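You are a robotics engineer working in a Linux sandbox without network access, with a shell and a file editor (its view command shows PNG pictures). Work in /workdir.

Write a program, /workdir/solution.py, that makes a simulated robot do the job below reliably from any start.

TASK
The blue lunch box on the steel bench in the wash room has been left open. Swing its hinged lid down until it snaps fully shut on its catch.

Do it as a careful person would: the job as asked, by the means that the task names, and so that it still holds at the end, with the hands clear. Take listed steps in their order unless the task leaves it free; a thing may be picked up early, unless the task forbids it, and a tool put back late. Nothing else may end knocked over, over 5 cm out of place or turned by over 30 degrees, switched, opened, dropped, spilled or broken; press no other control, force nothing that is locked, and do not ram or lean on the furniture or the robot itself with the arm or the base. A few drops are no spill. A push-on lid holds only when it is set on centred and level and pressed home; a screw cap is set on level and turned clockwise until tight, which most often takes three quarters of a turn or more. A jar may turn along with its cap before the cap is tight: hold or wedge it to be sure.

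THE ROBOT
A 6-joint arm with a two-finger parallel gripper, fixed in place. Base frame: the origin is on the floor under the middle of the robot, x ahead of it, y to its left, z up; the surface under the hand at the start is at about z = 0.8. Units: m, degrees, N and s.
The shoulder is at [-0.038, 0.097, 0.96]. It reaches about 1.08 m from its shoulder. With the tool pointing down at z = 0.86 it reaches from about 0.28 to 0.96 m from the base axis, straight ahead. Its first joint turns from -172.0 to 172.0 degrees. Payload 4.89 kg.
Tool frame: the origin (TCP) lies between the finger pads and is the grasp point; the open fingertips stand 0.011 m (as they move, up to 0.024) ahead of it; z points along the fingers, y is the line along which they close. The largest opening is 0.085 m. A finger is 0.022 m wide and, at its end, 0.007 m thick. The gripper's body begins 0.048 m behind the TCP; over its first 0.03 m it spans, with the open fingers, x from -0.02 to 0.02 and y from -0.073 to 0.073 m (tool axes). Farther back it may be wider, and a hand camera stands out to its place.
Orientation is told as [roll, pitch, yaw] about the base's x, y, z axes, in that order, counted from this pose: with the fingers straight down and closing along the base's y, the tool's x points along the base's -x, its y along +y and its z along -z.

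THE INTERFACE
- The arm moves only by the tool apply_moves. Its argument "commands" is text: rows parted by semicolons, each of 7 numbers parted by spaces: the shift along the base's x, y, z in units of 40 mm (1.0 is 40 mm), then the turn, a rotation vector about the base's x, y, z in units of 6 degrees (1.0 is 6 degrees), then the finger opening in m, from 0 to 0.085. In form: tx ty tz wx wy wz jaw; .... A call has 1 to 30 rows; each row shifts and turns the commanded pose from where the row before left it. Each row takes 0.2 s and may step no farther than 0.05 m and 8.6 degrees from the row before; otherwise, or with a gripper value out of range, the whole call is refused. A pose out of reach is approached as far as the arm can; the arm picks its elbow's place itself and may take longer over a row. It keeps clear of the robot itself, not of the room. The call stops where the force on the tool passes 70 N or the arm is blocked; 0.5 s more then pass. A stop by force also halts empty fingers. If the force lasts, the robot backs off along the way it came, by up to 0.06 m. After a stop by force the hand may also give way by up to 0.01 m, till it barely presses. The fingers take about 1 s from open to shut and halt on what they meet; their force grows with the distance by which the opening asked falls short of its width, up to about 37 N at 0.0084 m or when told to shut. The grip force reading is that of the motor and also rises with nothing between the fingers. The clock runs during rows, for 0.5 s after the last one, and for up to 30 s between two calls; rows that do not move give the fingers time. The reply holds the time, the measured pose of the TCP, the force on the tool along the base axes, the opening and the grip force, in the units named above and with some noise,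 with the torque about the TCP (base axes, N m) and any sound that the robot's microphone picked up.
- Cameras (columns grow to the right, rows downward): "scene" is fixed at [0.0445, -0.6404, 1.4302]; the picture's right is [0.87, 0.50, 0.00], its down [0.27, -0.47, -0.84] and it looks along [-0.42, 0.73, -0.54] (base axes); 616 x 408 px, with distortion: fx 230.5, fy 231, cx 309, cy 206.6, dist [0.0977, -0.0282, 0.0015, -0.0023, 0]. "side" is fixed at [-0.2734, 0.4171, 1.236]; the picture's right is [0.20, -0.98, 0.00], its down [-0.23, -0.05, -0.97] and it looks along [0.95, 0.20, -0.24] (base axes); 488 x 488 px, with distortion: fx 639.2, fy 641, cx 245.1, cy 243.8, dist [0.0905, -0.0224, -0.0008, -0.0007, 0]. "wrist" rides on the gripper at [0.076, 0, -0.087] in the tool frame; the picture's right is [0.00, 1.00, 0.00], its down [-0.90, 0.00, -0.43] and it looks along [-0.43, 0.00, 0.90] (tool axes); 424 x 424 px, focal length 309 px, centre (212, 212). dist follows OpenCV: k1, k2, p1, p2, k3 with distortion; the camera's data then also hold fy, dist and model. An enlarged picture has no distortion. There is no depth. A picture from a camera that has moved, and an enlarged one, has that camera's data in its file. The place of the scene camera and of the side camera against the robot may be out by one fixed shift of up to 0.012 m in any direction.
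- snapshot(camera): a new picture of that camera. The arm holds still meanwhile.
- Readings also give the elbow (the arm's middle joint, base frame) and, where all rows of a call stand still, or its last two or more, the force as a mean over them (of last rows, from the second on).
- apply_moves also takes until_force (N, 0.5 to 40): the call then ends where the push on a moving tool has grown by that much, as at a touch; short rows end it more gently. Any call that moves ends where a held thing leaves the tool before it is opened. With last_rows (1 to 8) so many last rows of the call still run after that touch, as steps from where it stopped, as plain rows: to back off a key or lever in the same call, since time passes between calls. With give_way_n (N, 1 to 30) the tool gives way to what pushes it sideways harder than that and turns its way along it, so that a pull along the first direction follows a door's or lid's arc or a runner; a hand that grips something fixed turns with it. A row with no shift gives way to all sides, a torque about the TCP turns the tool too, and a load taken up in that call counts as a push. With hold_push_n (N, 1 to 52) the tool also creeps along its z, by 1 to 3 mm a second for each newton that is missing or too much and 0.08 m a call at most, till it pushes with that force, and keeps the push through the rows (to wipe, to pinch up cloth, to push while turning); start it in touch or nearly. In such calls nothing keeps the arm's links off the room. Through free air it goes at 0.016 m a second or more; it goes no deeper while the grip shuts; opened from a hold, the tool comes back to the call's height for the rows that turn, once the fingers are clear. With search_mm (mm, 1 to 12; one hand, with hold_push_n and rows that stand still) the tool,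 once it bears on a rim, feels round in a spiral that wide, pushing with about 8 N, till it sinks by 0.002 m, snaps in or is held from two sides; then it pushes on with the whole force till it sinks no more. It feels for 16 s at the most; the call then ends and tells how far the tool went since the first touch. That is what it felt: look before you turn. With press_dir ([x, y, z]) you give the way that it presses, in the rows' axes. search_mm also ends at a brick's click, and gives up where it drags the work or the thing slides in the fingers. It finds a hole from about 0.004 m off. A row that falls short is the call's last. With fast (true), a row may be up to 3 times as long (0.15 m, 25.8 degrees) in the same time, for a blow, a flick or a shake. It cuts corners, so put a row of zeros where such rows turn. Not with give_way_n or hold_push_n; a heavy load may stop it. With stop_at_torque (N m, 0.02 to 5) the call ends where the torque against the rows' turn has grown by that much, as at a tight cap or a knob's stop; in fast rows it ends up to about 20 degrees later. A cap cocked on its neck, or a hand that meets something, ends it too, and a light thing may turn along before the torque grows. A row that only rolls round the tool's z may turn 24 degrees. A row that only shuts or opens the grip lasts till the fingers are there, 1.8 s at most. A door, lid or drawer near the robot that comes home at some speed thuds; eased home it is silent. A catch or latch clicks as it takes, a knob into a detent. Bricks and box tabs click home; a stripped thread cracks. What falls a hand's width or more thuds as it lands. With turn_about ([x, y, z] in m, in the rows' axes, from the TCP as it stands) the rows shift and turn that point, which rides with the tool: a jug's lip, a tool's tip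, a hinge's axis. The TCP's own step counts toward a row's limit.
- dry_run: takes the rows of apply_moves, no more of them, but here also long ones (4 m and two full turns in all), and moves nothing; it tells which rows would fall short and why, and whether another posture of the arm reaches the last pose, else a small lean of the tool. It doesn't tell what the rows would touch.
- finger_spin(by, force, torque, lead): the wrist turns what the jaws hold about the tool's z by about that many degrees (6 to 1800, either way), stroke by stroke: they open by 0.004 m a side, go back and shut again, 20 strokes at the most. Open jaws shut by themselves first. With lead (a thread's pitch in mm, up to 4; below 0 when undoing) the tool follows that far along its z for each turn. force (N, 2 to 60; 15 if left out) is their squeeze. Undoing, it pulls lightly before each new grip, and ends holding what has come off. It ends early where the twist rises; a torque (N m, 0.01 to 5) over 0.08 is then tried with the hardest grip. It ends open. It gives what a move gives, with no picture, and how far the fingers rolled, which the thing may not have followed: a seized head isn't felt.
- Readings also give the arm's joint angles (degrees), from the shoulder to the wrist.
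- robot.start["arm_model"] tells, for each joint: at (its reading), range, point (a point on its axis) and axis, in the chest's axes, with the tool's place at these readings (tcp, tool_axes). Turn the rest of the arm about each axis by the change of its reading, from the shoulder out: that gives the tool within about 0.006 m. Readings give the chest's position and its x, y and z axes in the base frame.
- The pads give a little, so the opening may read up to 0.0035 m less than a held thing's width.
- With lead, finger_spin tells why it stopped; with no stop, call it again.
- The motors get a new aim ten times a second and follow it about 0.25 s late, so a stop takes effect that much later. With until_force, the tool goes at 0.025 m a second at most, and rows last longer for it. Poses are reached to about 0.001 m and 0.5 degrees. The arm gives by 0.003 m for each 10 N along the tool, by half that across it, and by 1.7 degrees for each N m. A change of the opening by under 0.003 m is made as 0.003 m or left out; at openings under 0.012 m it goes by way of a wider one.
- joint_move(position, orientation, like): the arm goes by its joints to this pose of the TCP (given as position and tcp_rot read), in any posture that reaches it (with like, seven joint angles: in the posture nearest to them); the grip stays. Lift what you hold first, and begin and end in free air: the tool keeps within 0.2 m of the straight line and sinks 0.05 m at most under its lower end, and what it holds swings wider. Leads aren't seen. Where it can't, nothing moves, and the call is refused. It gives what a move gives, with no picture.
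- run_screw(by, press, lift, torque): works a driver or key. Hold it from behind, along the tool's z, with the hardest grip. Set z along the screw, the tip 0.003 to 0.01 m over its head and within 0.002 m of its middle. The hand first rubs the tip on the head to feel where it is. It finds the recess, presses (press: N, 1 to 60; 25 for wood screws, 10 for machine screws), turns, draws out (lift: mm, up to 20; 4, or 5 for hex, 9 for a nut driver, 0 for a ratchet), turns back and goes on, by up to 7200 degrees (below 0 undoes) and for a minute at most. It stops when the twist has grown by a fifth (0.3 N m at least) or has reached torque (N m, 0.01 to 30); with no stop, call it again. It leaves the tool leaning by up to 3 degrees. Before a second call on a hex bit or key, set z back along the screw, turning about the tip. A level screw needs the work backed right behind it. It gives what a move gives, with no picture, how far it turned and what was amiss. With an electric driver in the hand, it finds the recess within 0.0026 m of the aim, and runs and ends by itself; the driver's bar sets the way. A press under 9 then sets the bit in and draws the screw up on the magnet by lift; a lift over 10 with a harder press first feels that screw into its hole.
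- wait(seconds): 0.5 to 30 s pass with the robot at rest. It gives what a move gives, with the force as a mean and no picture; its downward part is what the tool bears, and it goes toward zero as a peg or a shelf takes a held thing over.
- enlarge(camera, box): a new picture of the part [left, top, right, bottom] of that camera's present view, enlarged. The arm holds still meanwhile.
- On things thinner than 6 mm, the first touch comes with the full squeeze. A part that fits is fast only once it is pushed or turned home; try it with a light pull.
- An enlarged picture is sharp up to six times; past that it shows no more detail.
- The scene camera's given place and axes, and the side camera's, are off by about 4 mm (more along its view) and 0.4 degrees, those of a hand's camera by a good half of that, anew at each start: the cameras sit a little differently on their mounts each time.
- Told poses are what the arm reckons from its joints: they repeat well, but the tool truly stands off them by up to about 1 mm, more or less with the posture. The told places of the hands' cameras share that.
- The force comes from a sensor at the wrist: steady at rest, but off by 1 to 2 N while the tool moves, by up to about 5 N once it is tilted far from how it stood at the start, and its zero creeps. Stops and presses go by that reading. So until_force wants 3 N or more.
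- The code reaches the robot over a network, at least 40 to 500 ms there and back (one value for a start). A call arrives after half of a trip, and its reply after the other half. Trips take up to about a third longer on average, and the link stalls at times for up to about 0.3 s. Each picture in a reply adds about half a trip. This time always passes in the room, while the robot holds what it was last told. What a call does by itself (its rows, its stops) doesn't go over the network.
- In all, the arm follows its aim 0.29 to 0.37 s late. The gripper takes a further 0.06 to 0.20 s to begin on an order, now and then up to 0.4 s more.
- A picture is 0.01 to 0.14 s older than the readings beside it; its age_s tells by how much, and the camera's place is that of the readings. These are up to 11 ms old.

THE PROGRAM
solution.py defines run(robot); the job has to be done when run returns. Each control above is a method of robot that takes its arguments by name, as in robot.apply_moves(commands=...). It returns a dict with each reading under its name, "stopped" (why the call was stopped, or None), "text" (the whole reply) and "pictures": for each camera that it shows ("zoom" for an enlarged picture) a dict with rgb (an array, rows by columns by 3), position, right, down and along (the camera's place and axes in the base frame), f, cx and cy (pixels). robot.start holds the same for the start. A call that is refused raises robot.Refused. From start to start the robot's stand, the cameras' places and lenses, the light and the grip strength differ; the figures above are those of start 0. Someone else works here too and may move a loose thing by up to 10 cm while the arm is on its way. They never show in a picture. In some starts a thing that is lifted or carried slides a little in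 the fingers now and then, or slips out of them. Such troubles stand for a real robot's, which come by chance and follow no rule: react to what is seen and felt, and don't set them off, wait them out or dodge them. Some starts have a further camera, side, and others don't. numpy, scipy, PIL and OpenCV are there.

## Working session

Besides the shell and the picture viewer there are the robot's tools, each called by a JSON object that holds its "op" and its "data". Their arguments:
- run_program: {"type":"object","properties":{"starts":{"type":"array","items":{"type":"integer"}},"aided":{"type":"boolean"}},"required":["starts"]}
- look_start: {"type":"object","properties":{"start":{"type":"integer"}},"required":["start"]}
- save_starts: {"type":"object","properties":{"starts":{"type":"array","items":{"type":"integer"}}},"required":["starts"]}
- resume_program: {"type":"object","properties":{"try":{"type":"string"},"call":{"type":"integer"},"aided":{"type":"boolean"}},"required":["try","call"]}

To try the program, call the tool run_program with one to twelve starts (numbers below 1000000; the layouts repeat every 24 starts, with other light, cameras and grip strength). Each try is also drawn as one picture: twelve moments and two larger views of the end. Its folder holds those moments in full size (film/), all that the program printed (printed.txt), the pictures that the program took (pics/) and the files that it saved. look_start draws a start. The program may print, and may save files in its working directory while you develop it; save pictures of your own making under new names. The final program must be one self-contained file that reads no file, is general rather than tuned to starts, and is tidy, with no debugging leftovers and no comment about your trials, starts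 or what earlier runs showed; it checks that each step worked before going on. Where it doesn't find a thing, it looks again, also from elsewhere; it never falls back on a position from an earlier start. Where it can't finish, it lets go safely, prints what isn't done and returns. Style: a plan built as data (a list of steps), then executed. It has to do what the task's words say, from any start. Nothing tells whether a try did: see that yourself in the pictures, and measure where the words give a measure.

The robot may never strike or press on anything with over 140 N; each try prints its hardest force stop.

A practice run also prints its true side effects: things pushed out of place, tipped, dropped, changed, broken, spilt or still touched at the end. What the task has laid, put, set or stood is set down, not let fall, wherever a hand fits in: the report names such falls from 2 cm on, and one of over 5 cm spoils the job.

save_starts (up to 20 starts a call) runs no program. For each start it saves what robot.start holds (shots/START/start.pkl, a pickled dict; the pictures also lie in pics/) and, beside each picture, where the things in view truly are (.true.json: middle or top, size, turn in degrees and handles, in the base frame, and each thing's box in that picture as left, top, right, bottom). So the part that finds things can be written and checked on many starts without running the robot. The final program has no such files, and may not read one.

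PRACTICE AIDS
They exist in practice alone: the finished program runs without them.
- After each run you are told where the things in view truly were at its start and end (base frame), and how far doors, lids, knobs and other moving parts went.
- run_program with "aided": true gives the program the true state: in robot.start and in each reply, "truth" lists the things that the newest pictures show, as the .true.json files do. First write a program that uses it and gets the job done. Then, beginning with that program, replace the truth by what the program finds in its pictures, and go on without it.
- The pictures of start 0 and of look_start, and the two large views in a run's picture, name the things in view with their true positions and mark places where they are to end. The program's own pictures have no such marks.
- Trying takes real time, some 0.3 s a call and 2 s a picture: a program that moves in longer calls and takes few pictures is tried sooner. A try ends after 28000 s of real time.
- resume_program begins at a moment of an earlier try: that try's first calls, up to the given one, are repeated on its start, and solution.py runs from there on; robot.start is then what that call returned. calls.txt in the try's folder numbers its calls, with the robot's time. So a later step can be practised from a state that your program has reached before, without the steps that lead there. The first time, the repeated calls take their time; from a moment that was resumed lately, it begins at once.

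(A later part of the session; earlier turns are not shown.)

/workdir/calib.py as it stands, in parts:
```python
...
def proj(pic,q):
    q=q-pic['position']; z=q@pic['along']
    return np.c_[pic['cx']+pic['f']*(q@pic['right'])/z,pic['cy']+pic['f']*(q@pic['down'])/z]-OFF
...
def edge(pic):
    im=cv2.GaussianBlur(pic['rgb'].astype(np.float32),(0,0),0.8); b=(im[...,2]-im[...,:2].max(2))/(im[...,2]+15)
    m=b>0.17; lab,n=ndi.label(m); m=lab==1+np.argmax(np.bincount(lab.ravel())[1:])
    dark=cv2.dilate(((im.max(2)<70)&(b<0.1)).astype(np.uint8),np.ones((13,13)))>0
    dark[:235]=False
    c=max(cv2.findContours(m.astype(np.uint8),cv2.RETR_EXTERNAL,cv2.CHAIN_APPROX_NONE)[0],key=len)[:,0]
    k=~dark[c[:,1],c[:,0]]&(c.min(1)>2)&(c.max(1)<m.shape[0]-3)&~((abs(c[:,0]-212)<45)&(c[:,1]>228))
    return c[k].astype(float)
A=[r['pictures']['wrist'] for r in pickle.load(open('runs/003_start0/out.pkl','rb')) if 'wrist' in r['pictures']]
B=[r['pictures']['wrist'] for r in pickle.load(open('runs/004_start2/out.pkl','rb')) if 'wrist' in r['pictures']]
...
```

View /workdir/tmp/t.png

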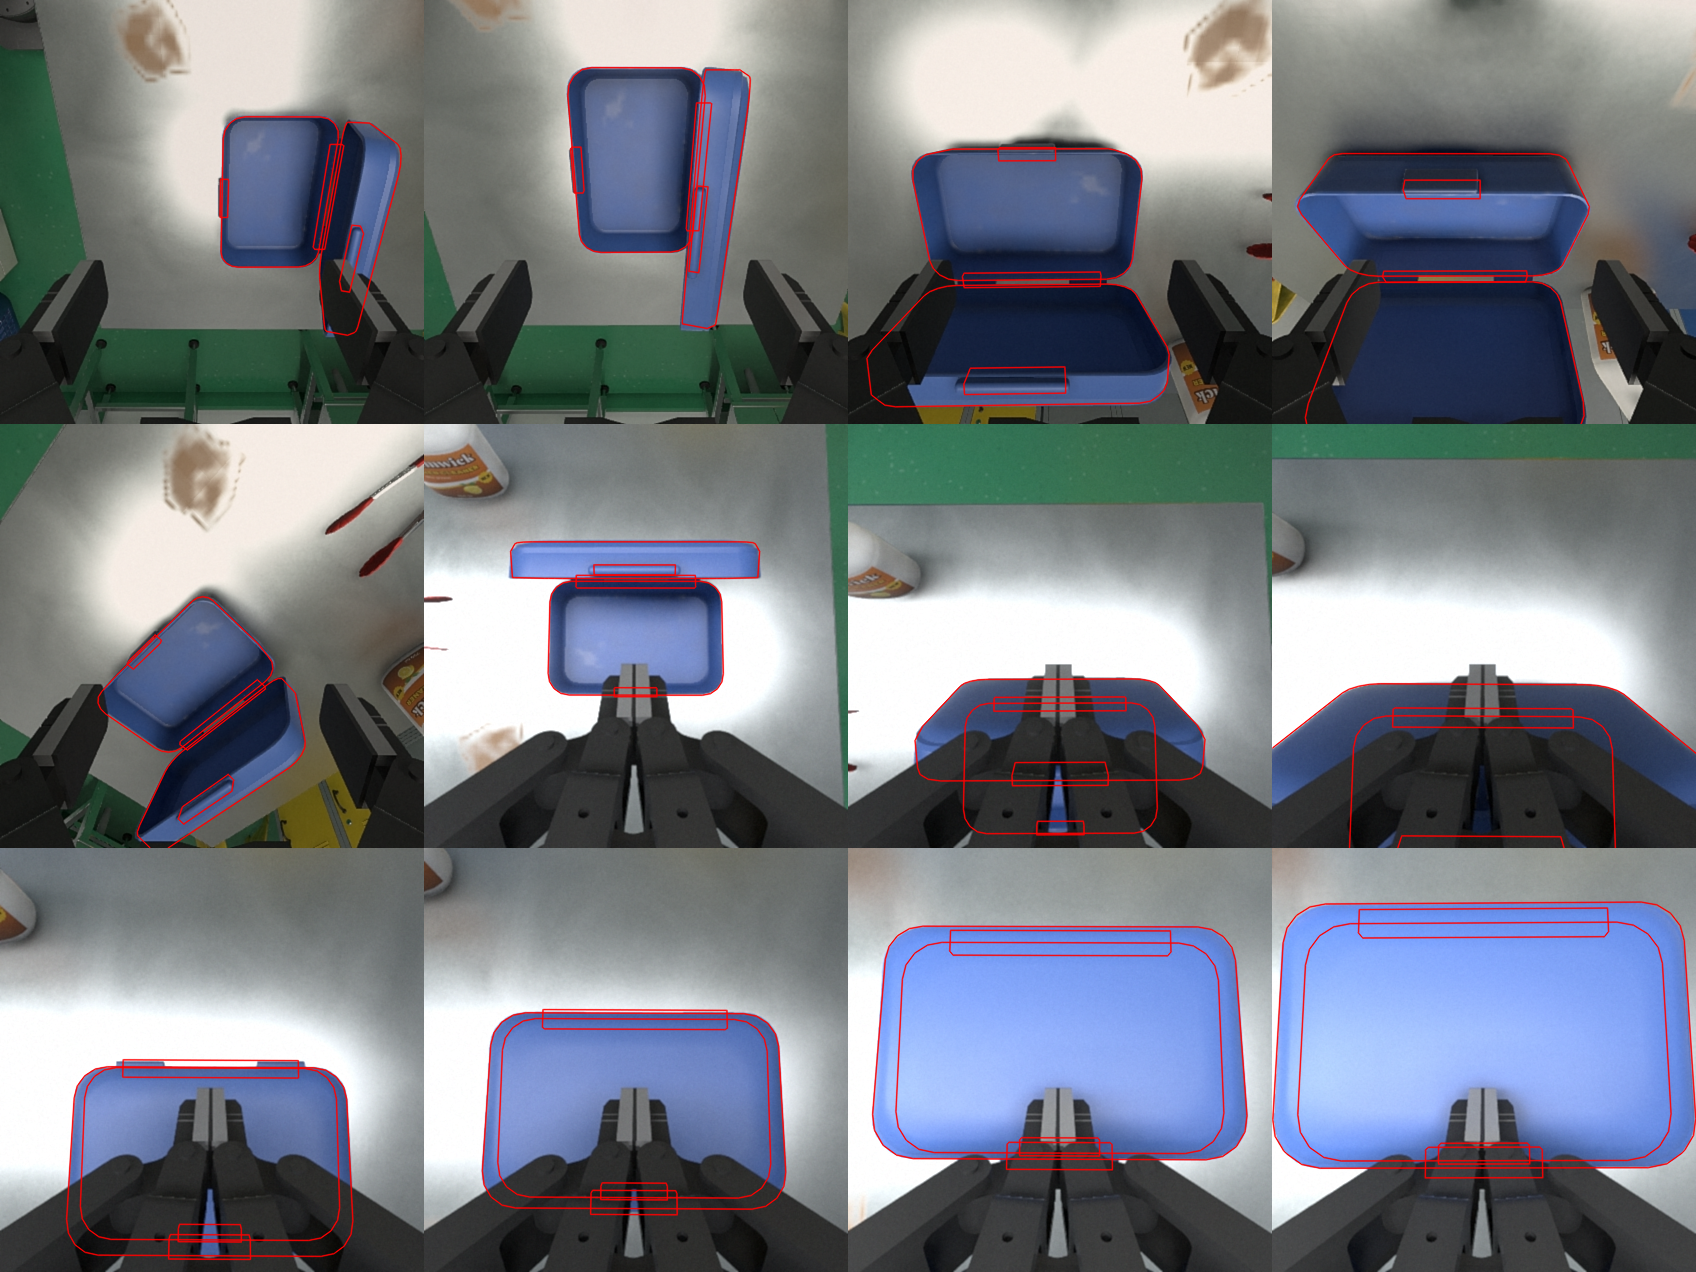

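```bash
cd /workdir; cat > solution.py <<'E'
"""Shut the blue lunch box: find it, swing its lid down, press it onto its catch, check it."""
from dataclasses import dataclass, replace
from typing import Callable

import cv2
import numpy as np
from scipy import ndimage
from scipy.optimize import least_squares
from scipy.spatial.transform import Rotation

# The lunch box in its own frame: x along the hinge, y from catch to hinge, z up from the bench.
HALF_LENGTH, HALF_WIDTH, CORNER = 0.103, 0.0675, 0.025
HINGE = np.array([0.0, 0.071, 0.044])
LID_TOP = 0.071
LID_DOWN = 15.0             # degrees: a lid below this is pressed rather than swung
PRESS_OFFSET = 0.042        # from the lid's middle toward the catch, still over the box's foot
SWING_RADIUS = 0.118        # of the fingertips about the hinge
SWING_LEAD = 38.0           # degrees by which the swing begins behind the lid
SWING_END = 27.0            # degrees, with the fingertips just over the lowered lid
PRESS_FORCES = (12, 22, 32, 42, 52)

# The robot and its bench.
BENCH_Z = 0.8
TRAVEL_Z = 1.11             # fingertip height that clears what stands on the bench
TIP = 0.026                 # shut fingertips ahead of the TCP
TILTS = (25.0, 35.0, 45.0)  # outward leans of the hand; a larger one reaches farther
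UP = np.array([0.0, 0.0, 1.0])
# What the shut fingers hide from the wrist camera, in focal lengths from the picture's centre.
FINGER_OUTLINE = np.array([(-0.17, 0.03), (0.17, 0.03), (0.19, 0.24), (0.31, 0.25), (0.75, 0.47),
                           (0.75, 0.75), (-0.75, 0.75), (-0.75, 0.47), (-0.31, 0.25), (-0.19, 0.24)])
MAX_SETBACKS = 8


class StepFailed(Exception):
    """A step's check did not pass."""


# ---------------------------------------------------------------- the box's shape

def rounded_outline(inset, z):
    """The box's rounded rectangle at height z, drawn in by inset."""
    arc = np.radians(np.linspace(0, 90, 5))
    quarter = (np.array([HALF_LENGTH, HALF_WIDTH]) - CORNER
               + (CORNER - inset) * np.c_[np.cos(arc), np.sin(arc)])
    ring = np.vstack([quarter * signs for signs in ((1, 1), (-1, 1), (-1, -1), (1, -1))])
    return np.c_[ring, np.full(len(ring), z)]


TRAY = np.vstack([rounded_outline(0.007, 0.0), rounded_outline(0.0, 0.043)])
LID = np.vstack([rounded_outline(0.001, 0.044), rounded_outline(0.001, 0.065),
                 rounded_outline(0.005, LID_TOP)])


@dataclass(frozen=True)
class Box:
    """The middle of the box's foot, its turn about z and its lid's angle (degrees)."""
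    x: float
    y: float
    z: float
    yaw: float
    lid: float

    @property
    def foot(self):
        return np.array([self.x, self.y, self.z])

    def to_base(self, points):
        c, s = np.cos(np.radians(self.yaw)), np.sin(np.radians(self.yaw))
        return np.asarray(points) @ np.array([[c, s, 0], [-s, c, 0], [0, 0, 1]]) + self.foot

    def parts(self):
        """The corner points of the tray and of the lid, both convex, in the base frame."""
        c, s = np.cos(np.radians(self.lid)), np.sin(np.radians(self.lid))
        lid = (LID - HINGE) @ np.array([[1, 0, 0], [0, c, -s], [0, s, c]]) + HINGE
        return self.to_base(TRAY), self.to_base(lid)

    def swing_point(self, angle):
        """The place on the fingertips' arc at this angle about the hinge."""
        a = np.radians(angle)
        return self.to_base(HINGE + SWING_RADIUS * np.array([0, -np.cos(a), np.sin(a)]))

    def lid_point(self, y):
        """A place on the middle line of the shut lid's top."""
        return self.to_base([0, y, LID_TOP])


# ---------------------------------------------------------------- seeing

def project(picture, points):
    """The pixels at which a camera sees these points of the base frame."""
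    rays = points - picture["position"]
    depth = np.maximum(rays @ picture["along"], 1e-3)
    x, y = rays @ picture["right"] / depth, rays @ picture["down"] / depth
    k1, k2, p1, p2, k3 = picture.get("dist", np.zeros(5))
    r2 = np.minimum(x * x + y * y, 2.5)
    radial = 1 + r2 * (k1 + r2 * (k2 + r2 * k3))
    x, y = (x * radial + 2 * p1 * x * y + p2 * (r2 + 2 * x * x),
            y * radial + 2 * p2 * x * y + p1 * (r2 + 2 * y * y))
    return np.stack([picture["cx"] + picture["f"] * x,
                     picture["cy"] + picture.get("fy", picture["f"]) * y], axis=-1) - 0.5


def point_at_height(picture, pixel, z):
    ray = (picture["along"] + (pixel[0] - picture["cx"]) / picture["f"] * picture["right"]
           + (pixel[1] - picture["cy"]) / picture["f"] * picture["down"])
    return picture["position"] + ray * (z - picture["position"][2]) / ray[2]


def blue_mask(picture):
    """Pixels of deep blue; grey, pale blue and sky blue are left out."""
    red, green, blue = cv2.split(cv2.GaussianBlur(picture["rgb"].astype(np.float32), (0, 0), 1.0))
    return (blue - np.maximum(red, green) > 0.17 * (blue + 15)) & (blue - green > 0.9 * (green - red))


def blue_share(picture, mask, points):
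    """For each row of points, the share of those in view that are blue, and the share in view."""
    pixels = np.rint(np.clip(project(picture, points), -1, 1e4)).astype(int)
    last = np.array(mask.shape[::-1]) - 1
    in_view = ((pixels >= 0) & (pixels <= last)).all(axis=-1)
    pixels = np.clip(pixels, 0, last)
    blue = mask[pixels[..., 1], pixels[..., 0]] & in_view
    return blue.sum(axis=1) / np.maximum(in_view.sum(axis=1), 1), in_view.mean(axis=1)


def polar(radius, azimuth, z):
    a = np.radians(azimuth)
    return np.array([radius * np.cos(a), radius * np.sin(a), z])


def azimuth_of(point):
    return np.degrees(np.arctan2(point[1], point[0]))


def likely_places(pictures, azimuth, count=3):
    """Places at bench height where the cameras see a box-sized blue thing, the best first."""
    places = np.array([polar(radius, azimuth + turn, BENCH_Z)
                       for radius in np.arange(0.4, 1.08, 0.025) for turn in np.arange(-70, 71, 2)])
    core = np.array([polar(r, a, 0.03) for r in (0.02, 0.055) for a in range(0, 360, 45)])
    around = np.array([polar(0.17, a, 0.0) for a in range(0, 360, 20)])
    score = np.zeros(len(places))
    for picture in pictures:
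        mask = blue_mask(picture)
        blue_core, in_view = blue_share(picture, mask, places[:, None] + core)
        blue_around, _ = blue_share(picture, mask, places[:, None] + around)
        score += in_view * (blue_core * (1 - blue_around) - 0.15)
    found = []
    while len(found) < count and score.max() > 0.1:
        found.append(places[score.argmax()])
        score[np.linalg.norm(places - found[-1], axis=1) < 0.2] = 0
    return found


class WristView:
    """The largest blue patch in a wrist picture, and how the box's outline agrees with it."""

    def __init__(self, picture):
        self.picture = picture
        blue = blue_mask(picture)
        hidden = np.ones(blue.shape, np.uint8)
        hidden[3:-3, 3:-3] = 0
        fingers = FINGER_OUTLINE * picture["f"] + (picture["cx"], picture["cy"])
        self.hidden = cv2.fillPoly(hidden, [fingers.astype(np.int32)], 1) > 0
        labels, _ = ndimage.label(ndimage.binary_opening(blue, iterations=1))
        areas = np.bincount(labels[~self.hidden], minlength=2)[1:]
        self.patch = ndimage.binary_fill_holes(labels == 1 + areas.argmax())
        rim = self.patch & ~ndimage.binary_erosion(self.patch) & ~self.hidden
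        self.edge = np.argwhere(rim)[::3, ::-1].astype(float)
        self.empty = areas.max() < 1500 or len(self.edge) < 20
        self.outside = ndimage.distance_transform_edt(~(self.patch | self.hidden))

    def outlines(self, box):
        corners = [project(self.picture, part) for part in box.parts()]
        return corners, [c[cv2.convexHull(c.astype(np.float32), returnPoints=False)[:, 0]] for c in corners]

    def misfit(self, box):
        """In pixels: the patch's edge off the outline, and the box's corners outside the patch."""
        corners, hulls = self.outlines(box)
        gaps = []
        for hull in hulls:
            sides = np.roll(hull, -1, axis=0) - hull
            normals = sides[:, ::-1] * (1, -1) / np.linalg.norm(sides, axis=1, keepdims=True)
            gaps.append((self.edge @ normals.T - (normals * hull).sum(axis=1)).max(axis=1))
        stray = ndimage.map_coordinates(self.outside, np.vstack(corners).T[::-1], order=1, mode="nearest")
        return np.r_[np.min(gaps, axis=0) + 0.5, 0.5 * stray]

    def overlap(self, box):
        """Intersection over union of the outline and the patch, where nothing hides them."""
        drawn = np.zeros(self.patch.shape, np.uint8)
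        for hull in self.outlines(box)[1]:
            cv2.fillConvexPoly(drawn, np.rint(np.clip(hull, -1e4, 1e4)).astype(np.int32), 1)
        drawn, seen = drawn > 0, ~self.hidden
        return (drawn & self.patch & seen).sum() / max(((drawn | self.patch) & seen).sum(), 1)

    def fit(self, guess, slack, effort=40):
        """The box that suits the patch; slack tells how far each value may stray for one pixel."""
        start = np.array([guess.x, guess.y, guess.z, guess.yaw, guess.lid])
        unit = np.array([0.001, 0.001, 0.001, 0.5, 0.5])

        def residuals(change):
            box = Box(*(start + change * unit))
            return np.r_[self.misfit(box), change * unit / slack, min(box.lid, 0), max(box.lid - 110, 0)]

        result = least_squares(residuals, np.zeros(5), loss="soft_l1", f_scale=2.0, max_nfev=effort, ftol=1e-3)
        return Box(*(start + result.x * unit)), result.cost

    def middle(self):
        """Roughly where the patch stands on the bench."""
        return point_at_height(self.picture, ndimage.center_of_mass(self.patch)[::-1], BENCH_Z + 0.06)

    def measure(self):
        """The box, whichever way it and its lid are turned; None if the patch isn't shaped like it."""
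        slack = np.array([1.0, 1.0, 0.002, 1e3, 1e3])
        x, y, _ = self.middle()
        seeds = [Box(x, y, BENCH_Z, yaw, lid) for lid in (3, 45, 90) for yaw in range(0, 360, 45)]
        rough = sorted((self.fit(seed, slack, effort=10) for seed in seeds), key=lambda fit: fit[1])
        box, _ = min((self.fit(replace(seed, z=BENCH_Z), slack) for seed, _ in rough[:4]), key=lambda fit: fit[1])
        return box if self.overlap(box) > 0.9 else None

    def confirms(self, box):
        """Whether the box still stands as it was measured."""
        if self.empty:
            return False
        now, _ = self.fit(box, np.array([0.01, 0.01, 0.001, 2.0, 1.0]))
        moved = max(np.linalg.norm(a - b, axis=1).max() for a, b in zip(now.parts(), box.parts()))
        print(f"   [confirm moved {moved:.4f} overlap {self.overlap(now):.3f}]")
        return moved < 0.018 and self.overlap(now) > 0.8


# ---------------------------------------------------------------- moving

def turn_of(angles):
    return Rotation.from_euler("xyz", angles, degrees=True)


def hand_angles(place, tilt):
    """The hand leaning outward toward a place, with its camera on the upper side, facing down."""
    return np.array([0.0, tilt, azimuth_of(place) - 155.0])


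class Hand:
    """Moves the shut fingertips, and listens for the catch."""

    def __init__(self, robot):
        self.robot = robot
        self.angles = np.array(robot.start["tcp_rot"], float)
        self.clicked = False
        self.note(robot.start)

    def note(self, reply):
        """Take in a reply's sounds and readings."""
        self.clicked |= any(line.startswith("heard") and "click" in line for line in reply["text"].splitlines())
        if "position" in reply:
            self.angles += (np.array(reply["tcp_rot"]) - self.angles + 180) % 360 - 180
            self.tip = np.array(reply["position"]) + turn_of(self.angles).apply(-TIP * UP)
            self.force = np.array(reply["ft_force"])
            print("   [", reply["time"], self.tip.round(4), self.force, reply["stopped"], [l for l in reply["text"].splitlines() if l.startswith("heard")], "]")
        return reply

    def picture(self, camera):
        return self.note(self.robot.snapshot(camera=camera))["pictures"][camera]

    def rows(self, tips, angles, step):
        """Rows that take the fingertips through tips, turning the hand on the way to the first."""
        poses = [(self.tip, self.angles)]
        for tip in tips:
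            tip0, angles0 = poses[-1]
            count = int(max(np.linalg.norm(tip - tip0) / step, np.linalg.norm(angles - angles0) / 7.5)) + 1
            poses += [(tip0 + (tip - tip0) * part, angles0 + (angles - angles0) * part)
                      for part in np.arange(1, count + 1) / count]
        turns = turn_of([pose[1] for pose in poses])
        tcps = np.array([pose[0] for pose in poses]) + turns.apply(TIP * UP)
        return np.c_[np.diff(tcps, axis=0) / 0.04, (turns[1:] * turns[:-1].inv()).as_rotvec(degrees=True) / 6]

    @staticmethod
    def text(rows):
        return "; ".join(" ".join(f"{value:.4f}" for value in row) + " 0" for row in rows)

    def run_rows(self, rows, **options):
        """Run the rows, 30 a call; the reason if they were stopped, else None."""
        for first in range(0, len(rows), 30):
            reply = self.note(self.robot.apply_moves(commands=self.text(rows[first:first + 30]), **options))
            if reply["stopped"]:
                return reply["stopped"]
        return None

    def reachable_angles(self, place, tips):
        """The least lean of the hand with which the arm reaches all these fingertip places."""
        for tilt in TILTS:
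            angles = hand_angles(place, tilt)
            rows = self.rows(tips, angles, step=0.15)[:30]
            if "every row is in reach" in self.note(self.robot.dry_run(commands=self.text(rows)))["text"]:
                return angles
        raise StepFailed("the arm does not reach there")

    def go(self, tips, angles, step=0.04, **options):
        """Move through tips and make sure that the hand arrived."""
        stopped = self.run_rows(self.rows(tips, angles, step), **options)
        if stopped or np.linalg.norm(self.tip - tips[-1]) > 0.008:
            raise StepFailed(f"the hand did not arrive ({stopped or 'it fell short'})")

    def shift_up(self, distance, step, **options):
        count = int(abs(distance) / step) + 1
        return self.run_rows(np.tile([0, 0, distance / count / 0.04, 0, 0, 0], (count, 1)), **options)

    def touch_down(self, depth):
        """Sink slowly until the fingertips bear lightly on something; their height there."""
        if not self.shift_up(-depth, 0.001, until_force=4):
            raise StepFailed("the fingertips met nothing where the lid should be")
        return self.tip[2]

    def push_down(self, newtons):
        self.run_rows(np.zeros((4, 6)), hold_push_n=newtons, press_dir=[0, 0, -1])

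    def lift_off(self, gap):
        """Take the push off, and stand at least this far over the place that was touched."""
        goal = self.tip[2] + gap
        for _ in range(4):
            if self.tip[2] > goal - 0.002:
                return
            self.shift_up(goal - self.tip[2] + 0.0005 * max(self.force[2], 0), 0.03)

    def rise(self):
        """Go straight up to the height for travel."""
        self.lift_off(TRAVEL_Z - self.tip[2])


# ---------------------------------------------------------------- the steps

class Job:
    """The steps of the job; each raises StepFailed if its check does not pass."""

    def __init__(self, robot):
        self.hand = Hand(robot)
        self.cameras = list(robot.start["pictures"])
        self.work_azimuth = azimuth_of(self.hand.tip)
        self.box = None
        self.pressed_z = None

    def lid_is_up(self):
        return self.box.lid > LID_DOWN

    def view_from_above(self, place):
        self.hand.rise()
        tip = np.r_[place[:2], TRAVEL_Z] - polar(0.09, azimuth_of(place) + 25, 0)
        self.hand.go([tip], self.hand.reachable_angles(place, [tip]))
        return WristView(self.hand.picture("wrist"))

    def sight_box(self, place):
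        """Look down at a place and centre on the box there; whether it was found and measured."""
        for _ in range(4):
            view = self.view_from_above(place)
            if view.empty:
                return False
            box = view.measure()
            print("   [measured", box, box and view.overlap(box), "]")
            centre = box.foot if box else view.middle()
            centred = np.linalg.norm((centre - place)[:2]) < 0.04
            if centred and box:
                self.remember(box)
                return True
            place = centre - polar(0.04, azimuth_of(centre), 0) if centred else centre
        return False

    def remember(self, box):
        """Keep a measurement. A lowered lid looks alike from both ends, so the known hinge side stays."""
        if box.lid <= LID_DOWN:
            known = self.box.yaw if self.box else azimuth_of(box.foot) - 90
            box = replace(box, yaw=known + (box.yaw - known + 90) % 180 - 90)
        self.box = box

    def places_to_look(self):
        if self.box:
            yield self.box.foot
        yield from likely_places([self.hand.picture(name) for name in self.cameras], self.work_azimuth)
        for turn in (0, -25, -50, 25, 50):
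            yield polar(0.75, self.work_azimuth + turn, BENCH_Z)

    def find_box(self):
        for place in self.places_to_look():
            try:
                if self.sight_box(place):
                    return
            except StepFailed as trouble:
                print(f"Looking elsewhere: {trouble}.")
        raise StepFailed("the lunch box was not seen")

    def check_box_in_place(self):
        if not WristView(self.hand.picture("wrist")).confirms(self.box):
            raise StepFailed("the box is not where it was measured")

    def swing_path(self):
        return [self.box.swing_point(angle) for angle in np.linspace(self.box.lid + SWING_LEAD, SWING_END, 14)]

    def reach_behind_lid(self):
        path = self.swing_path()
        over = np.r_[path[0][:2], self.box.parts()[1][:, 2].max() + 0.05]
        angles = self.hand.reachable_angles(self.box.foot, [over] + path)
        self.hand.go([over], angles)
        self.check_box_in_place()
        self.hand.go(path[:1], angles, step=0.005, until_force=6)
        self.check_box_in_place()

    def swing_lid(self):
        self.hand.go(self.swing_path()[1:], self.hand.angles, step=0.01, until_force=15)

    def check_lid_down(self):
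        self.find_box()
        if self.lid_is_up():
            raise StepFailed(f"the lid still stands at {self.box.lid:.0f} degrees")

    def hover_over_lid(self, y):
        spot = self.box.lid_point(y)
        over = spot + (0.022 + (HINGE[1] - y) * np.sin(np.radians(self.box.lid))) * UP
        self.hand.go([over], self.hand.reachable_angles(spot, [over, spot - 0.02 * UP]), step=0.03)

    def press_lid(self):
        self.hover_over_lid(-PRESS_OFFSET)
        self.check_box_in_place()
        self.hand.clicked = False
        self.hand.touch_down(self.hand.tip[2] - self.box.z - LID_TOP + 0.012)
        for newtons in PRESS_FORCES:
            self.hand.push_down(newtons)
            if self.hand.clicked:
                break
        self.pressed_z = self.hand.tip[2]
        self.hand.lift_off(0.012)

    def check_catch_holds(self):
        """A caught lid stays where it was pressed; with no click heard it must also lie level."""
        front_z = self.hand.touch_down(0.025)
        self.hand.lift_off(0.02)
        if front_z - self.pressed_z > 0.0015:
            raise StepFailed("the lid came back up")
        if not self.hand.clicked:
            self.hover_over_lid(PRESS_OFFSET)
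            back_z = self.hand.touch_down(0.04)
            self.hand.lift_off(0.02)
            if back_z - front_z > 0.002:
                self.box = replace(self.box, yaw=self.box.yaw + 180)
            if abs(back_z - front_z) > 0.002:
                raise StepFailed("no click was heard and the lid does not lie level")


@dataclass(frozen=True)
class Step:
    name: str
    action: Callable
    needed: Callable = lambda job: True


PLAN = [
    Step("find the lunch box", Job.find_box),
    Step("reach behind the lid", Job.reach_behind_lid, needed=Job.lid_is_up),
    Step("swing the lid down", Job.swing_lid, needed=Job.lid_is_up),
    Step("see that the lid is down", Job.check_lid_down, needed=Job.lid_is_up),
    Step("press the lid onto its catch", Job.press_lid),
    Step("feel that the catch holds", Job.check_catch_holds),
    Step("draw back and see that the box is shut", Job.check_lid_down),
]


def execute(plan, job, errors):
    """Run the plan's steps in order; the steps that are left when one of them fails."""
    for index, step in enumerate(plan):
        try:
            if step.needed(job):
                step.action(job)
                print(f"Done: {step.name}.")
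        except errors as trouble:
            print(f"Failed to {step.name}: {trouble}.")
            return plan[index:]
    return []


def run(robot):
    job = Job(robot)
    for _ in range(MAX_SETBACKS):
        left = execute(PLAN, job, (StepFailed, robot.Refused))
        if not left:
            print("The lunch box is shut on its catch and the hand is clear.")
            return
    job.hand.rise()
    print("Not done: " + "; ".join(step.name for step in left) + ".")
E
cat > t_coarse.py <<'E'
import pickle,os,json,time,numpy as np,collections
import solution as S
worst=[];M=collections.Counter()
for i in sorted(int(x) for x in os.listdir('shots')):
    s=pickle.load(open(f'shots/{i}/start.pkl','rb'))
    l=[t for t in json.load(open(f'shots/{i}/pics/000_scene.true.json'))['things'] if t['name']=='lunch box lid'][0]
    c=np.array(l['pivot'][:2])-[0,.071]
    for k,p in s['pictures'].items(): M[(k,p.get('model'),p['rgb'].shape)]+=1
    row=[]
    for cams in (('scene','side','wrist'),('scene','wrist')):
        t=time.time()
        f=S.likely_places([s['pictures'][k] for k in cams if k in s['pictures']],S.azimuth_of(s['position']))
        row.append([round(float(np.linalg.norm(p[:2]-c)),2) for p in f])
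    if any(not r or r[0]>0.06 or len(r)>1 for r in row): print(i,row)
print(M,time.time()-t)
E
python3 t_coarse.py
```

```text
0 [[0.03, 0.29, 0.78], [0.03, 0.22, 0.78]]
1 [[0.03, 0.49, 0.56], [0.56, 0.07, 0.41]]
2 [[0.02, 0.55, 0.56], [0.02, 0.56, 0.52]]
3 [[0.01, 1.29, 0.47], [0.01, 1.29]]
4 [[0.05, 0.51, 0.26], [0.05, 0.26]]
5 [[0.03, 0.62, 0.39], [0.03, 0.62, 0.22]]
6 [[0.02, 0.4, 0.57], [0.05]]
7 [[0.03, 0.22, 0.8], [0.03, 0.8, 0.27]]
8 [[0.03, 0.2, 0.96], [0.05, 0.96, 0.16]]
9 [[0.06, 0.26, 0.44], [0.02, 0.63]]
10 [[0.05, 0.16, 0.64], [0.05, 0.64, 0.16]]
11 [[0.05, 0.25, 0.55], [0.07, 0.58, 0.13]]
12 [[0.03, 0.51, 0.64], [0.05, 0.64, 0.56]]
13 [[0.06, 0.23, 0.84], [0.06, 0.84, 0.24]]
14 [[0.02, 0.61, 0.22], [0.04, 0.65, 0.23]]
15 [[0.07, 0.61, 0.63], [0.07, 0.63, 0.59]]
16 [[0.04, 0.9, 0.4], [0.05, 0.9, 0.72]]
17 [[0.03, 1.37, 0.41], [0.04, 1.37]]
18 [[0.02, 0.36, 0.73], [0.02, 0.73, 0.19]]
19 [[0.03, 0.41, 0.77], [0.03, 0.77, 0.98]]
20 [[0.03, 1.29, 0.41], [0.03, 1.29]]
21 [[0.03, 0.63, 0.26], [0.03, 0.6, 0.24]]
22 [[0.01, 0.54, 0.82], [0.04, 0.82, 0.63]]
23 [[0.05, 0.61, 0.27], [0.09, 0.64, 0.82]]
24 [[0.01, 0.59, 0.25], [0.01, 0.55, 0.74]]
25 [[0.07, 0.69, 0.46], [0.07, 0.54, 0.54]]
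26 [[0.03, 0.57, 0.53], [0.06, 0.57, 0.69]]
27 [[0.04, 0.68, 0.48], [0.04, 0.71, 0.6]]
28 [[0.05, 0.64, 0.58], [0.03, 0.64, 0.58]]
29 [[0.03, 0.99, 0.23], [0.03, 0.99, 0.2]]
30 [[0.03, 0.61, 0.48], [0.04, 0.61, 0.29]]
31 [[0.04, 0.48, 0.56], [0.03, 0.56, 0.68]]
32 [[0.04, 0.91, 0.42], [0.0, 0.91, 0.71]]
33 [[0.03, 0.89, 0.45], [0.89, 0.05, 0.7]]
34 [[0.04, 0.64, 0.25], [0.04, 0.64, 0.57]]
35 [[0.02, 0.59, 0.56], [0.02, 0.62, 0.55]]
36 [[0.05, 0.92, 0.52], [0.06, 0.92, 0.75]]
37 [[0.04, 0.55, 0.6], [0.06, 0.55, 0.6]]
38 [[0.03, 0.58, 0.27], [0.06, 0.58, 0.25]]
39 [[0.05, 0.23, 0.47], [0.05, 0.23, 0.65]]
40 [[0.03, 0.39, 0.81], [0.06, 0.81, 0.26]]
41 [[0.04, 0.9, 0.69], [0.02, 0.9, 0.69]]
42 [[0.03, 0.23, 0.18], [0.03, 0.25]]
43 [[0.04, 0.59, 0.65], [0.04, 0.64, 0.22]]
44 [[0.04, 0.59, 0.18], [0.06, 0.17, 0.59]]
45 [[0.03, 0.23, 0.19], [0.02, 0.19]]
46 [[0.04, 0.41, 0.63], [0.04, 0.23]]
47 [[0.01, 0.89, 0.35], [0.02, 0.89, 0.21]]
48 [[0.05, 0.26, 0.31], [0.01, 0.26, 0.78]]
49 [[0.05, 0.58, 0.71], [0.02, 0.58, 0.71]]
50 [[0.03, 0.24, 0.49], [0.03, 0.23]]
51 [[0.02, 0.88, 0.7], [0.88, 0.02, 0.7]]
52 [[0.07, 0.61, 0.52], [0.07, 0.61, 0.52]]
53 [[0.02, 0.86, 0.47], [0.04, 0.86, 0.65]]
54 [[0.01, 0.65, 0.89], [0.01, 0.89]]
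55 [[0.01, 0.96, 0.26], [0.01, 0.96, 0.26]]
56 [[0.05, 0.55, 0.75], [0.06, 0.17]]
57 [[0.02, 0.8, 0.26], [0.02, 0.8]]
58 [[0.03, 0.57, 0.25], [0.03, 0.59, 0.22]]
59 [[0.02, 0.51, 0.63], [0.03, 0.6, 0.73]]
60 [[0.03, 0.5, 0.53], [0.04, 0.53, 0.56]]
61 [[0.02, 0.38, 1.29], [0.06, 1.29]]
62 [[0.02, 0.72, 0.92], [0.04, 0.72, 0.92]]
63 [[0.07, 0.58, 0.15], [0.05, 0.58, 0.22]]
64 [[0.05, 0.58, 0.56], [0.05, 0.58, 0.7]]
65 [[0.05, 0.59, 0.22], [0.05, 0.59, 0.7]]
66 [[0.07, 0.61, 0.25], [0.07, 0.64, 0.22]]
67 [[0.05, 0.34, 0.57], [0.03, 0.56, 0.22]]
68 [[0.01, 0.91, 0.2], [0.01, 0.91, 0.72]]
69 [[0.06, 0.61, 0.26], [0.07, 0.61, 0.26]]
70 [[0.03, 0.22, 0.41], [0.03, 0.22, 0.93]]
71 [[0.05, 0.97, 0.77], [0.01, 0.97, 0.77]]
72 [[0.03, 0.6, 0.57], [0.03, 0.57, 0.6]]
73 [[0.05, 0.48, 0.21], [0.05, 0.67, 0.53]]
74 [[0.03, 0.61, 0.55], [0.03, 0.61, 0.22]]
75 [[0.01, 0.64, 0.56], [0.05, 0.64, 0.87]]
76 [[0.04, 0.63, 0.21], [0.05, 0.21, 0.63]]
77 [[0.06, 0.22, 0.15], [0.03, 0.23, 0.55]]
78 [[0.03, 0.88, 0.57], [0.03, 0.88]]
79 [[0.04, 0.58, 0.29], [0.04, 0.61, 0.21]]
Counter({('scene', 'radial', (408, 616, 3)): 80, ('wrist', None, (424, 424, 3)): 80, ('side', 'radial', (488, 488, 3)): 80}) 0.020165443420410156
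```

{"op": "run_program", "data": {"starts": [1]}}

```text
start 1: the program ran to its end; ended at 69 s after 59 calls; force stops 0; side effects: none; picture: runs/007_start1/film.png
truly, at the start (base frame, m): lunch box lid middle [0.38, 0.804, 0.921], turned to 75.0 degrees (shut 0.0, open 105.0)
truly, at the end (base frame, m): lunch box lid middle [0.38, 0.804, 0.921], turned to 75.0 degrees (shut 0.0, open 105.0); spray bottle trigger middle [0.113, 0.95, 1.025], turned to -0.0 degrees (shut 0.0, open 20.0); lunch box middle [0.38, 0.73, 0.821], turned 0.0 degrees; spray bottle middle [0.15, 0.95, 0.935], turned 0.0 degrees
truly, parts that move: lunch box lid turns from 0 (shut) to 105 (open) degrees: 75 at the start, 75 to 75 on the way, 75 at the end; spray bottle trigger turns from 0 (shut) to 20 (open) degrees: -0 at the start, -0 to -0 on the way, -0 at the end
 0.847  1.0351] [-1.2 -0.7 -1. ] None [] ]
   [confirm moved 0.0351 overlap 0.899]
Failed to reach behind the lid: the box is not where it was measured.
   [ 36.2 [0.3825 0.8473 1.1098] [-0.9 -0.6 -1.2] None [] ]
   [ 38.8 [0.3776 0.6391 1.1096] [-1.1 -0.4 -0.5] None [] ]
   [measured Box(x=np.float64(0.38226004825544047), y=np.float64(0.7293393613691248), z=np.float64(0.8015316080236667), yaw=np.float64(0.002929964801281576), lid=np.float64(75.28525465928531)) 0.9665894806483626 ]
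Done: find the lunch box.
   [ 42.1 [0.3814 0.8477 1.0336] [-0.2 -0.4 -0.9] None [] ]
   [confirm moved 0.0367 overlap 0.906]
Failed to reach behind the lid: the box is not where it was measured.
   [ 44.3 [0.3825 0.8478 1.1107] [-1.3 -0.6 -0.9] None [] ]
   [ 47.0 [0.3779 0.6382 1.1096] [-0.8 -0.1 -0.7] None [] ]
   [measured Box(x=np.float64(0.3821477315420689), y=np.float64(0.7292685096635573), z=np.float64(0.8025662780660157), yaw=np.float64(0.032132339204770766), lid=np.float64(75.12060813581282)) 0.9684543734536457 ]
Done: find the lunch box.
   [ 50.7 [0.382  0.847  1.0358] [-0.8 -0.6 -0.8] None [] ]
   [confirm moved 0.0353 overlap 0.901]
Failed to reach behind the lid: the box is not where it was measured.
   [ 52.8 [0.3819 0.8471 1.1095] [-1.  -0.5 -0.7] None [] ]
   [ 55.4 [0.3777 0.6387 1.1102] [-1.1 -0.2 -1. ] None [] ]
   [measured Box(x=np.float64(0.38253204282796055), y=np.float64(0.7293793170662116), z=np.float64(0.8014518321685573), yaw=np.float64(359.9845624447607), lid=np.float64(75.29366152122245)) 0.9699900702438307 ]
Done: find the lunch box.
   [ 58.8 [0.3826 0.8477 1.034 ] [-0.7 -0.1 -0.6] None [] ]
   [confirm moved 0.0369 overlap 0.907]
Failed to reach behind the lid: the box is not where it was measured.
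   [ 60.9 [0.3828 0.8476 1.1094] [-1.2 -0.4 -0.7] None [] ]
   [ 63.4 [0.3783 0.6393 1.1107] [-0.6 -0.6 -1. ] None [] ]
   [measured Box(x=np.float64(0.3823045577701431), y=np.float64(0.7294828331017338), z=np.float64(0.8013482432371121), yaw=np.float64(359.9912594250129), lid=np.float64(75.30620555803995)) 0.9694698759598346 ]
Done: find the lunch box.
   [ 66.7 [0.3819 0.8479 1.0341] [-1.  -0.3 -0.6] None [] ]
   [confirm moved 0.0347 overlap 0.903]
Failed to reach behind the lid: the box is not where it was measured.
   [ 68.9 [0.3824 0.8478 1.1093] [-0.8 -0.7 -0.9] None [] ]
Not done: reach behind the lid; swing the lid down; see that the lid is down; press the lid onto its catch; feel that the catch holds; draw back and see that the box is shut.
```

```bash
cd /workdir; cat > vis.py <<'E'
import json,cv2,numpy as np
import solution as S
def load(f):
    p={k:(np.array(v) if isinstance(v,list) else v) for k,v in json.load(open(f[:-4]+'.json')).items()}
    p['rgb']=cv2.imread(f)[...,::-1].copy(); return p
def draw(v,boxes):
    im=v.picture['rgb'][...,::-1].copy(); im[v.hidden]=(im[v.hidden]*0.7+[0,40,0]).astype(np.uint8)
    for b,c in zip(boxes,((0,0,255),(0,255,0))):
        if b is None: continue
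        for h in v.outlines(b)[1]: cv2.polylines(im,[(h*16).astype(np.int32)],True,c,1,cv2.LINE_AA,4)
    for x,y in v.edge.astype(int): im[y,x]=(0,255,255)
    return im
E
ls runs/007_start1/pics | head -20 | tr '\n' ' '; python3 - <<'E'
from vis import *
import glob
F=sorted(glob.glob('runs/007_start1/pics/*wrist.png'))
ims=[]
for f in F[2:4]:
    v=S.WristView(load(f)); b=S.Box(.382,.7293,.8015,0,75.2)
    now,_=v.fit(b,np.array([0.01, 0.01, 0.001, 2.0, 1.0])); print(now)
    ims.append(cv2.resize(draw(v,[b,now]),None,fx=2,fy=2))
cv2.imwrite('tmp/t.png',np.hstack(ims))
E
```

```text
000_scene.json 000_scene.png 000_side.json 000_side.png 000_wrist.json 000_wrist.png 001_scene.json 001_scene.png 002_wrist.json 002_wrist.png 003_side.json 003_side.png 007_wrist.json 007_wrist.png 010_wrist.json 010_wrist.png 015_wrist.json 015_wrist.png 019_wrist.json 019_wrist.png Box(x=np.float64(0.38215064070592), y=np.float64(0.7297584542298492), z=np.float64(0.8021887657168288), yaw=np.float64(0.014726006847548118), lid=np.float64(75.27969921709011))
Box(x=np.float64(0.3932098872840123), y=np.float64(0.715449502232736), z=np.float64(0.8015097206944657), yaw=np.float64(8.779770138211502), lid=np.float64(75.31656832147951))
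```

View /workdir/tmp/t.png

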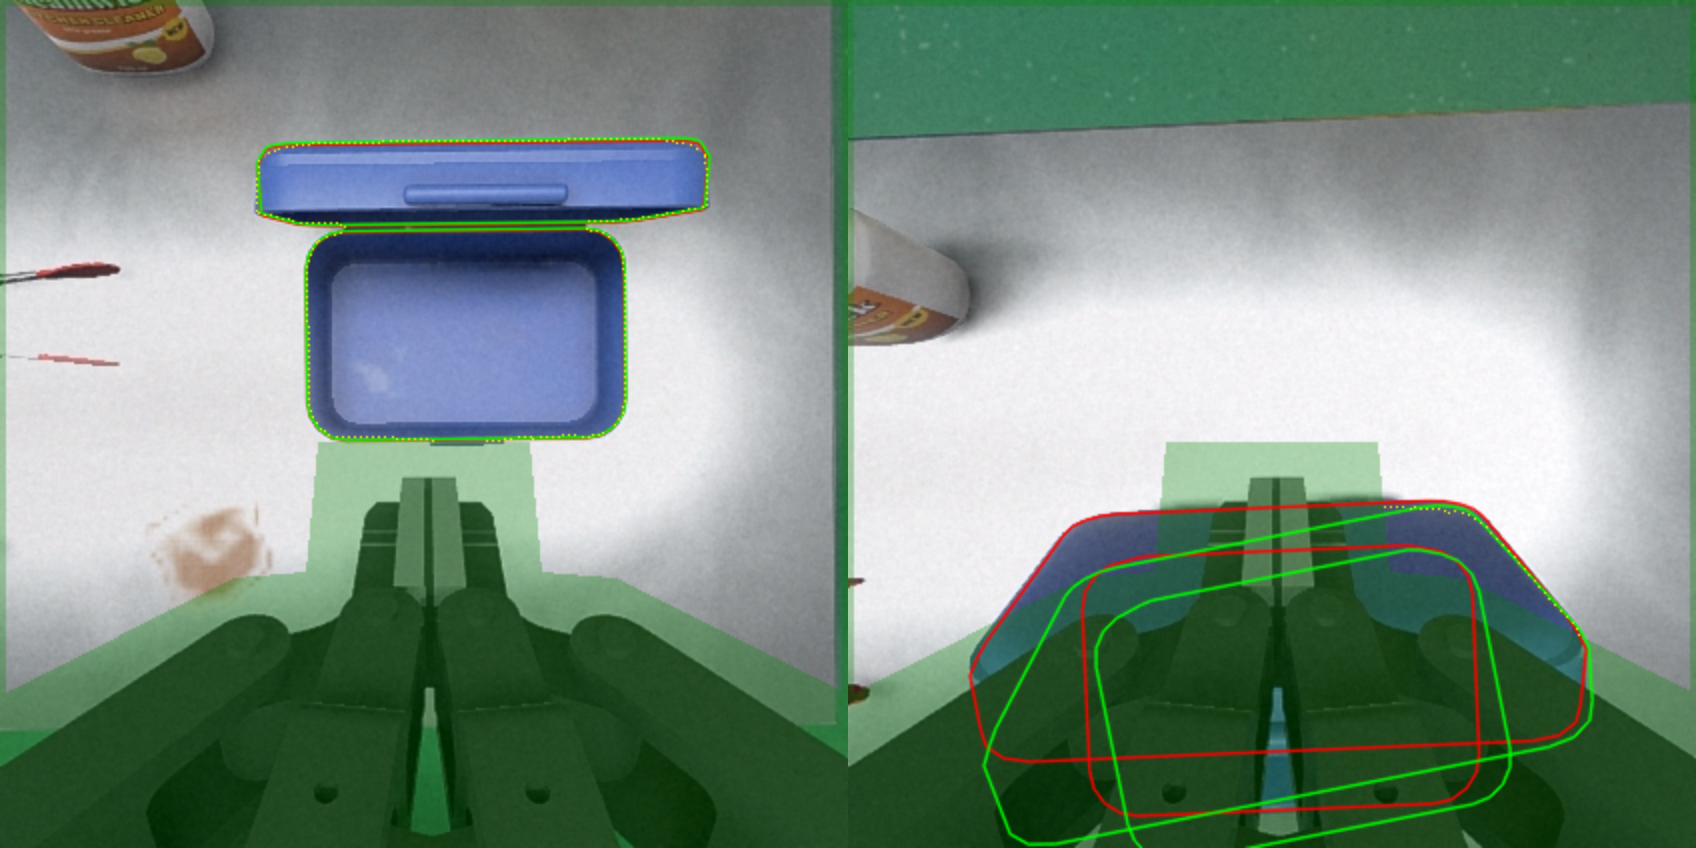

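```bash
cd /workdir; python3 - <<'E'
s=open('solution.py').read()
a=s.index('class WristView:'); b=s.index('    def outlines(self, box):')
s=s[:a]+'''class WristView:
    """The blue patch in a wrist picture, and how the box's outline agrees with it.

    The patch is the largest blue thing in view or, if a box is expected, all that meets its outline.
    """

    def __init__(self, picture, expected=None):
        self.picture = picture
        blue = ndimage.binary_opening(blue_mask(picture))
        hidden = np.ones(blue.shape, np.uint8)
        hidden[3:-3, 3:-3] = 0
        fingers = FINGER_OUTLINE * picture["f"] + (picture["cx"], picture["cy"])
        self.hidden = cv2.fillPoly(hidden, [fingers.astype(np.int32)], 1) > 0
        labels, _ = ndimage.label(ndimage.binary_dilation(blue, iterations=4))
        if expected:
            chosen = np.unique(labels[blue & self.silhouette(expected)])
        else:
            chosen = np.bincount(labels[blue & ~self.hidden], minlength=1).argmax()
        self.patch = ndimage.binary_fill_holes(blue & np.isin(labels, chosen))
        rim = self.patch & ~ndimage.binary_erosion(self.patch) & ~self.hidden
        self.edge = np.argwhere(rim)[::3, ::-1].astype(float)
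        self.area = (self.patch & ~self.hidden).sum()
        self.outside = ndimage.distance_transform_edt(~(self.patch | self.hidden))

'''+s[b:]
a=s.index('    def overlap(self, box):'); b=s.index('    def fit(self, guess')
s=s[:a]+'''    def silhouette(self, box):
        drawn = np.zeros(self.hidden.shape, np.uint8)
        for hull in self.outlines(box)[1]:
            cv2.fillConvexPoly(drawn, np.rint(np.clip(hull, -1e4, 1e4)).astype(np.int32), 1)
        return drawn > 0

    def overlap(self, box):
        """Intersection over union of the silhouette and the patch, where nothing hides them."""
        drawn, seen = self.silhouette(box), ~self.hidden
        return (drawn & self.patch & seen).sum() / max(((drawn | self.patch) & seen).sum(), 1)

'''+s[b:]
a=s.index('    def confirms(self, box):'); b=s.index('# ---------------------------------------------------------------- moving')
s=s[:a]+'''    def confirms(self, box):
        """Whether the box still stands as it was measured."""
        now, _ = self.fit(box, np.array([0.005, 0.005, 0.001, 0.5, 0.5]))
        print(f"   [confirm moved {now.distance_to(box):.4f} overlap {self.overlap(now):.3f} area {self.area}]")
        return now.distance_to(box) < 0.015 and self.overlap(now) > 0.8


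'''+s[b:]
s=s.replace('''    def swing_point(self, angle):''','''    def distance_to(self, other):
        """How far the lid's corners lie from those of another box, on average."""
        return np.linalg.norm(self.parts()[1] - other.parts()[1], axis=1).mean()

    def swing_point(self, angle):''')
s=s.replace("            if view.empty:\n","            if view.area < 1500:\n")
s=s.replace('WristView(self.hand.picture("wrist")).confirms(self.box)','WristView(self.hand.picture("wrist"), expected=self.box).confirms(self.box)')
s=s.replace("Box(*(start + result.x * unit)), result.cost","Box(*(start + result.x * unit).tolist()), result.cost")
open('solution.py','w').write(s)
E
python3 - <<'E'
from vis import *
import glob,time
F=sorted(glob.glob('runs/007_start1/pics/*wrist.png'))
for f in F[2:6]:
    b=S.Box(.382,.7293,.8015,0,75.2); print(S.WristView(load(f),b).confirms(b))
t=time.time(); print(S.WristView(load(F[2])).measure(),time.time()-t)
for d in ((.03,0),(-.03,0),(0,.03),(0,-.03),(.1,0),(0,.1),(0,-.1)):
    b=S.Box(.382+d[0],.7293+d[1],.8015,0,75.2); print(d,S.WristView(load(F[3]),b).confirms(b))
E
```

```text
   [confirm moved 0.0009 overlap 0.970 area 25740]
True
   [confirm moved 0.0027 overlap 0.964 area 4107]
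True
   [confirm moved 0.0005 overlap 0.967 area 26803]
True
   [confirm moved 0.0030 overlap 0.973 area 4578]
True
Box(x=0.38214858146194386, y=0.7297547963240782, z=0.8022129256899903, yaw=360.01468845855493, lid=75.27685899154329) 0.37675905227661133
   [confirm moved 0.0308 overlap 0.968 area 4107]
(0.03, 0) False
   [confirm moved 0.0294 overlap 0.964 area 4107]
(-0.03, 0) False
   [confirm moved 0.0307 overlap 0.964 area 4107]
(0, 0.03) False
   [confirm moved 0.0295 overlap 0.970 area 4107]
(0, -0.03) False
   [confirm moved 0.0889 overlap 0.838 area 2458]
(0.1, 0) False
   [confirm moved 0.1006 overlap 0.964 area 4107]
(0, 0.1) False
   [confirm moved 0.0000 overlap 0.000 area 0]
(0, -0.1) False
```

{"op": "run_program", "data": {"starts": [1]}}

```text
start 1: the program ran to its end; ended at 51 s after 29 calls; force stops 0; side effects: none; picture: runs/008_start1/film.png
truly, at the start (base frame, m): lunch box lid middle [0.38, 0.804, 0.921], turned to 75.0 degrees (shut 0.0, open 105.0)
truly, at the end (base frame, m): lunch box lid middle [0.38, 0.728, 0.867], turned to -0.0 degrees (shut 0.0, open 105.0); lunch box middle [0.38, 0.73, 0.822], turned 0.0 degrees; spray bottle trigger middle [0.113, 0.95, 1.025], turned to -0.0 degrees (shut 0.0, open 20.0)
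truly, parts that move: lunch box lid turns from 0 (shut) to 105 (open) degrees: 75 at the start, 0 to 75 on the way, -0 at the end; spray bottle trigger turns from 0 (shut) to 20 (open) degrees: -0 at the start, -0 to -0 on the way, -0 at the end
   [ 0.0 [0.3417 0.272  1.1967] [0. 0. 0.] None [] ]
   [ 5.5 [0.3541 0.655  1.1096] [-0.4 -0.2 -0.4] None [] ]
   [measured Box(x=0.38212137674816876, y=0.7293518539873521, z=0.8021011771292004, yaw=-0.010872936922862175, lid=75.43152915565075) 0.9687868752616954 ]
Done: find the lunch box.
   [ 8.9 [0.3822 0.8468 1.0346] [-0.8 -0.6  0. ] None [] ]
   [confirm moved 0.0025 overlap 0.970 area 4349]
   [ 13.9 [0.3826 0.8468 0.9555] [-0.4 -0.6 -0.5] None [] ]
   [confirm moved 0.0018 overlap 0.964 area 6211]
Done: reach behind the lid.
   [ 22.5 [0.3819 0.6952 0.8991] [-0.5 -0.5 -0.6] None [] ]
Done: swing the lid down.
   [ 25.1 [0.3821 0.6951 1.1106] [-0.7 -0.9 -1. ] None [] ]
   [ 26.9 [0.378  0.6389 1.1101] [-0.8 -0.3 -0.8] None [] ]
   [measured Box(x=0.3823754739364893, y=0.7294437934068927, z=0.8025222668821679, yaw=179.93107922463815, lid=1.2562936029486038) 0.9753198779377911 ]
Done: see that the lid is down.
   [ 30.6 [0.382  0.6879 0.8976] [-1.  -0.3 -1.1] None [] ]
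   [confirm moved 0.0022 overlap 0.994 area 87090]
   [ 35.9 [0.3817 0.6878 0.8826] [-0.7  0.5  1. ] stopped in row 20: the force on the tool changed by as much as was asked; the commanded pose now lies on the row's line, as far along as the tool got [] ]
   [ 37.8 [0.3818 0.6877 0.8813] [-3.1 -3.6 11.6] None [] ]
   [ 39.6 [0.3819 0.6868 0.8771] [-3.7 -5.8 15.9] None ['heard: click'] ]
   [ 40.8 [0.3816 0.6884 0.888 ] [-0.9 -0.5 -0.9] None [] ]
Done: press the lid onto its catch.
   [ 44.6 [0.382  0.6884 0.8773] [-0.8  0.   0.2] stopped in row 15: the force on the tool changed by as much as was asked; the commanded pose now lies on the row's line, as far along as the tool got [] ]
   [ 45.8 [0.3813 0.688  0.8973] [-1.3 -0.8 -1.1] None [] ]
Done: feel that the catch holds.
   [ 48.4 [0.3816 0.6879 1.1094] [-0.9 -0.5 -0.9] None [] ]
   [ 50.2 [0.3782 0.6398 1.1109] [-0.9 -0.6 -1. ] None [] ]
   [measured Box(x=0.38232937638046793, y=0.7296802861871234, z=0.7990113845057069, yaw=179.97176544697786, lid=1.9120789370927302) 0.9705962428532535 ]
Done: draw back and see that the box is shut.
The lunch box is shut on its catch and the hand is clear.
```

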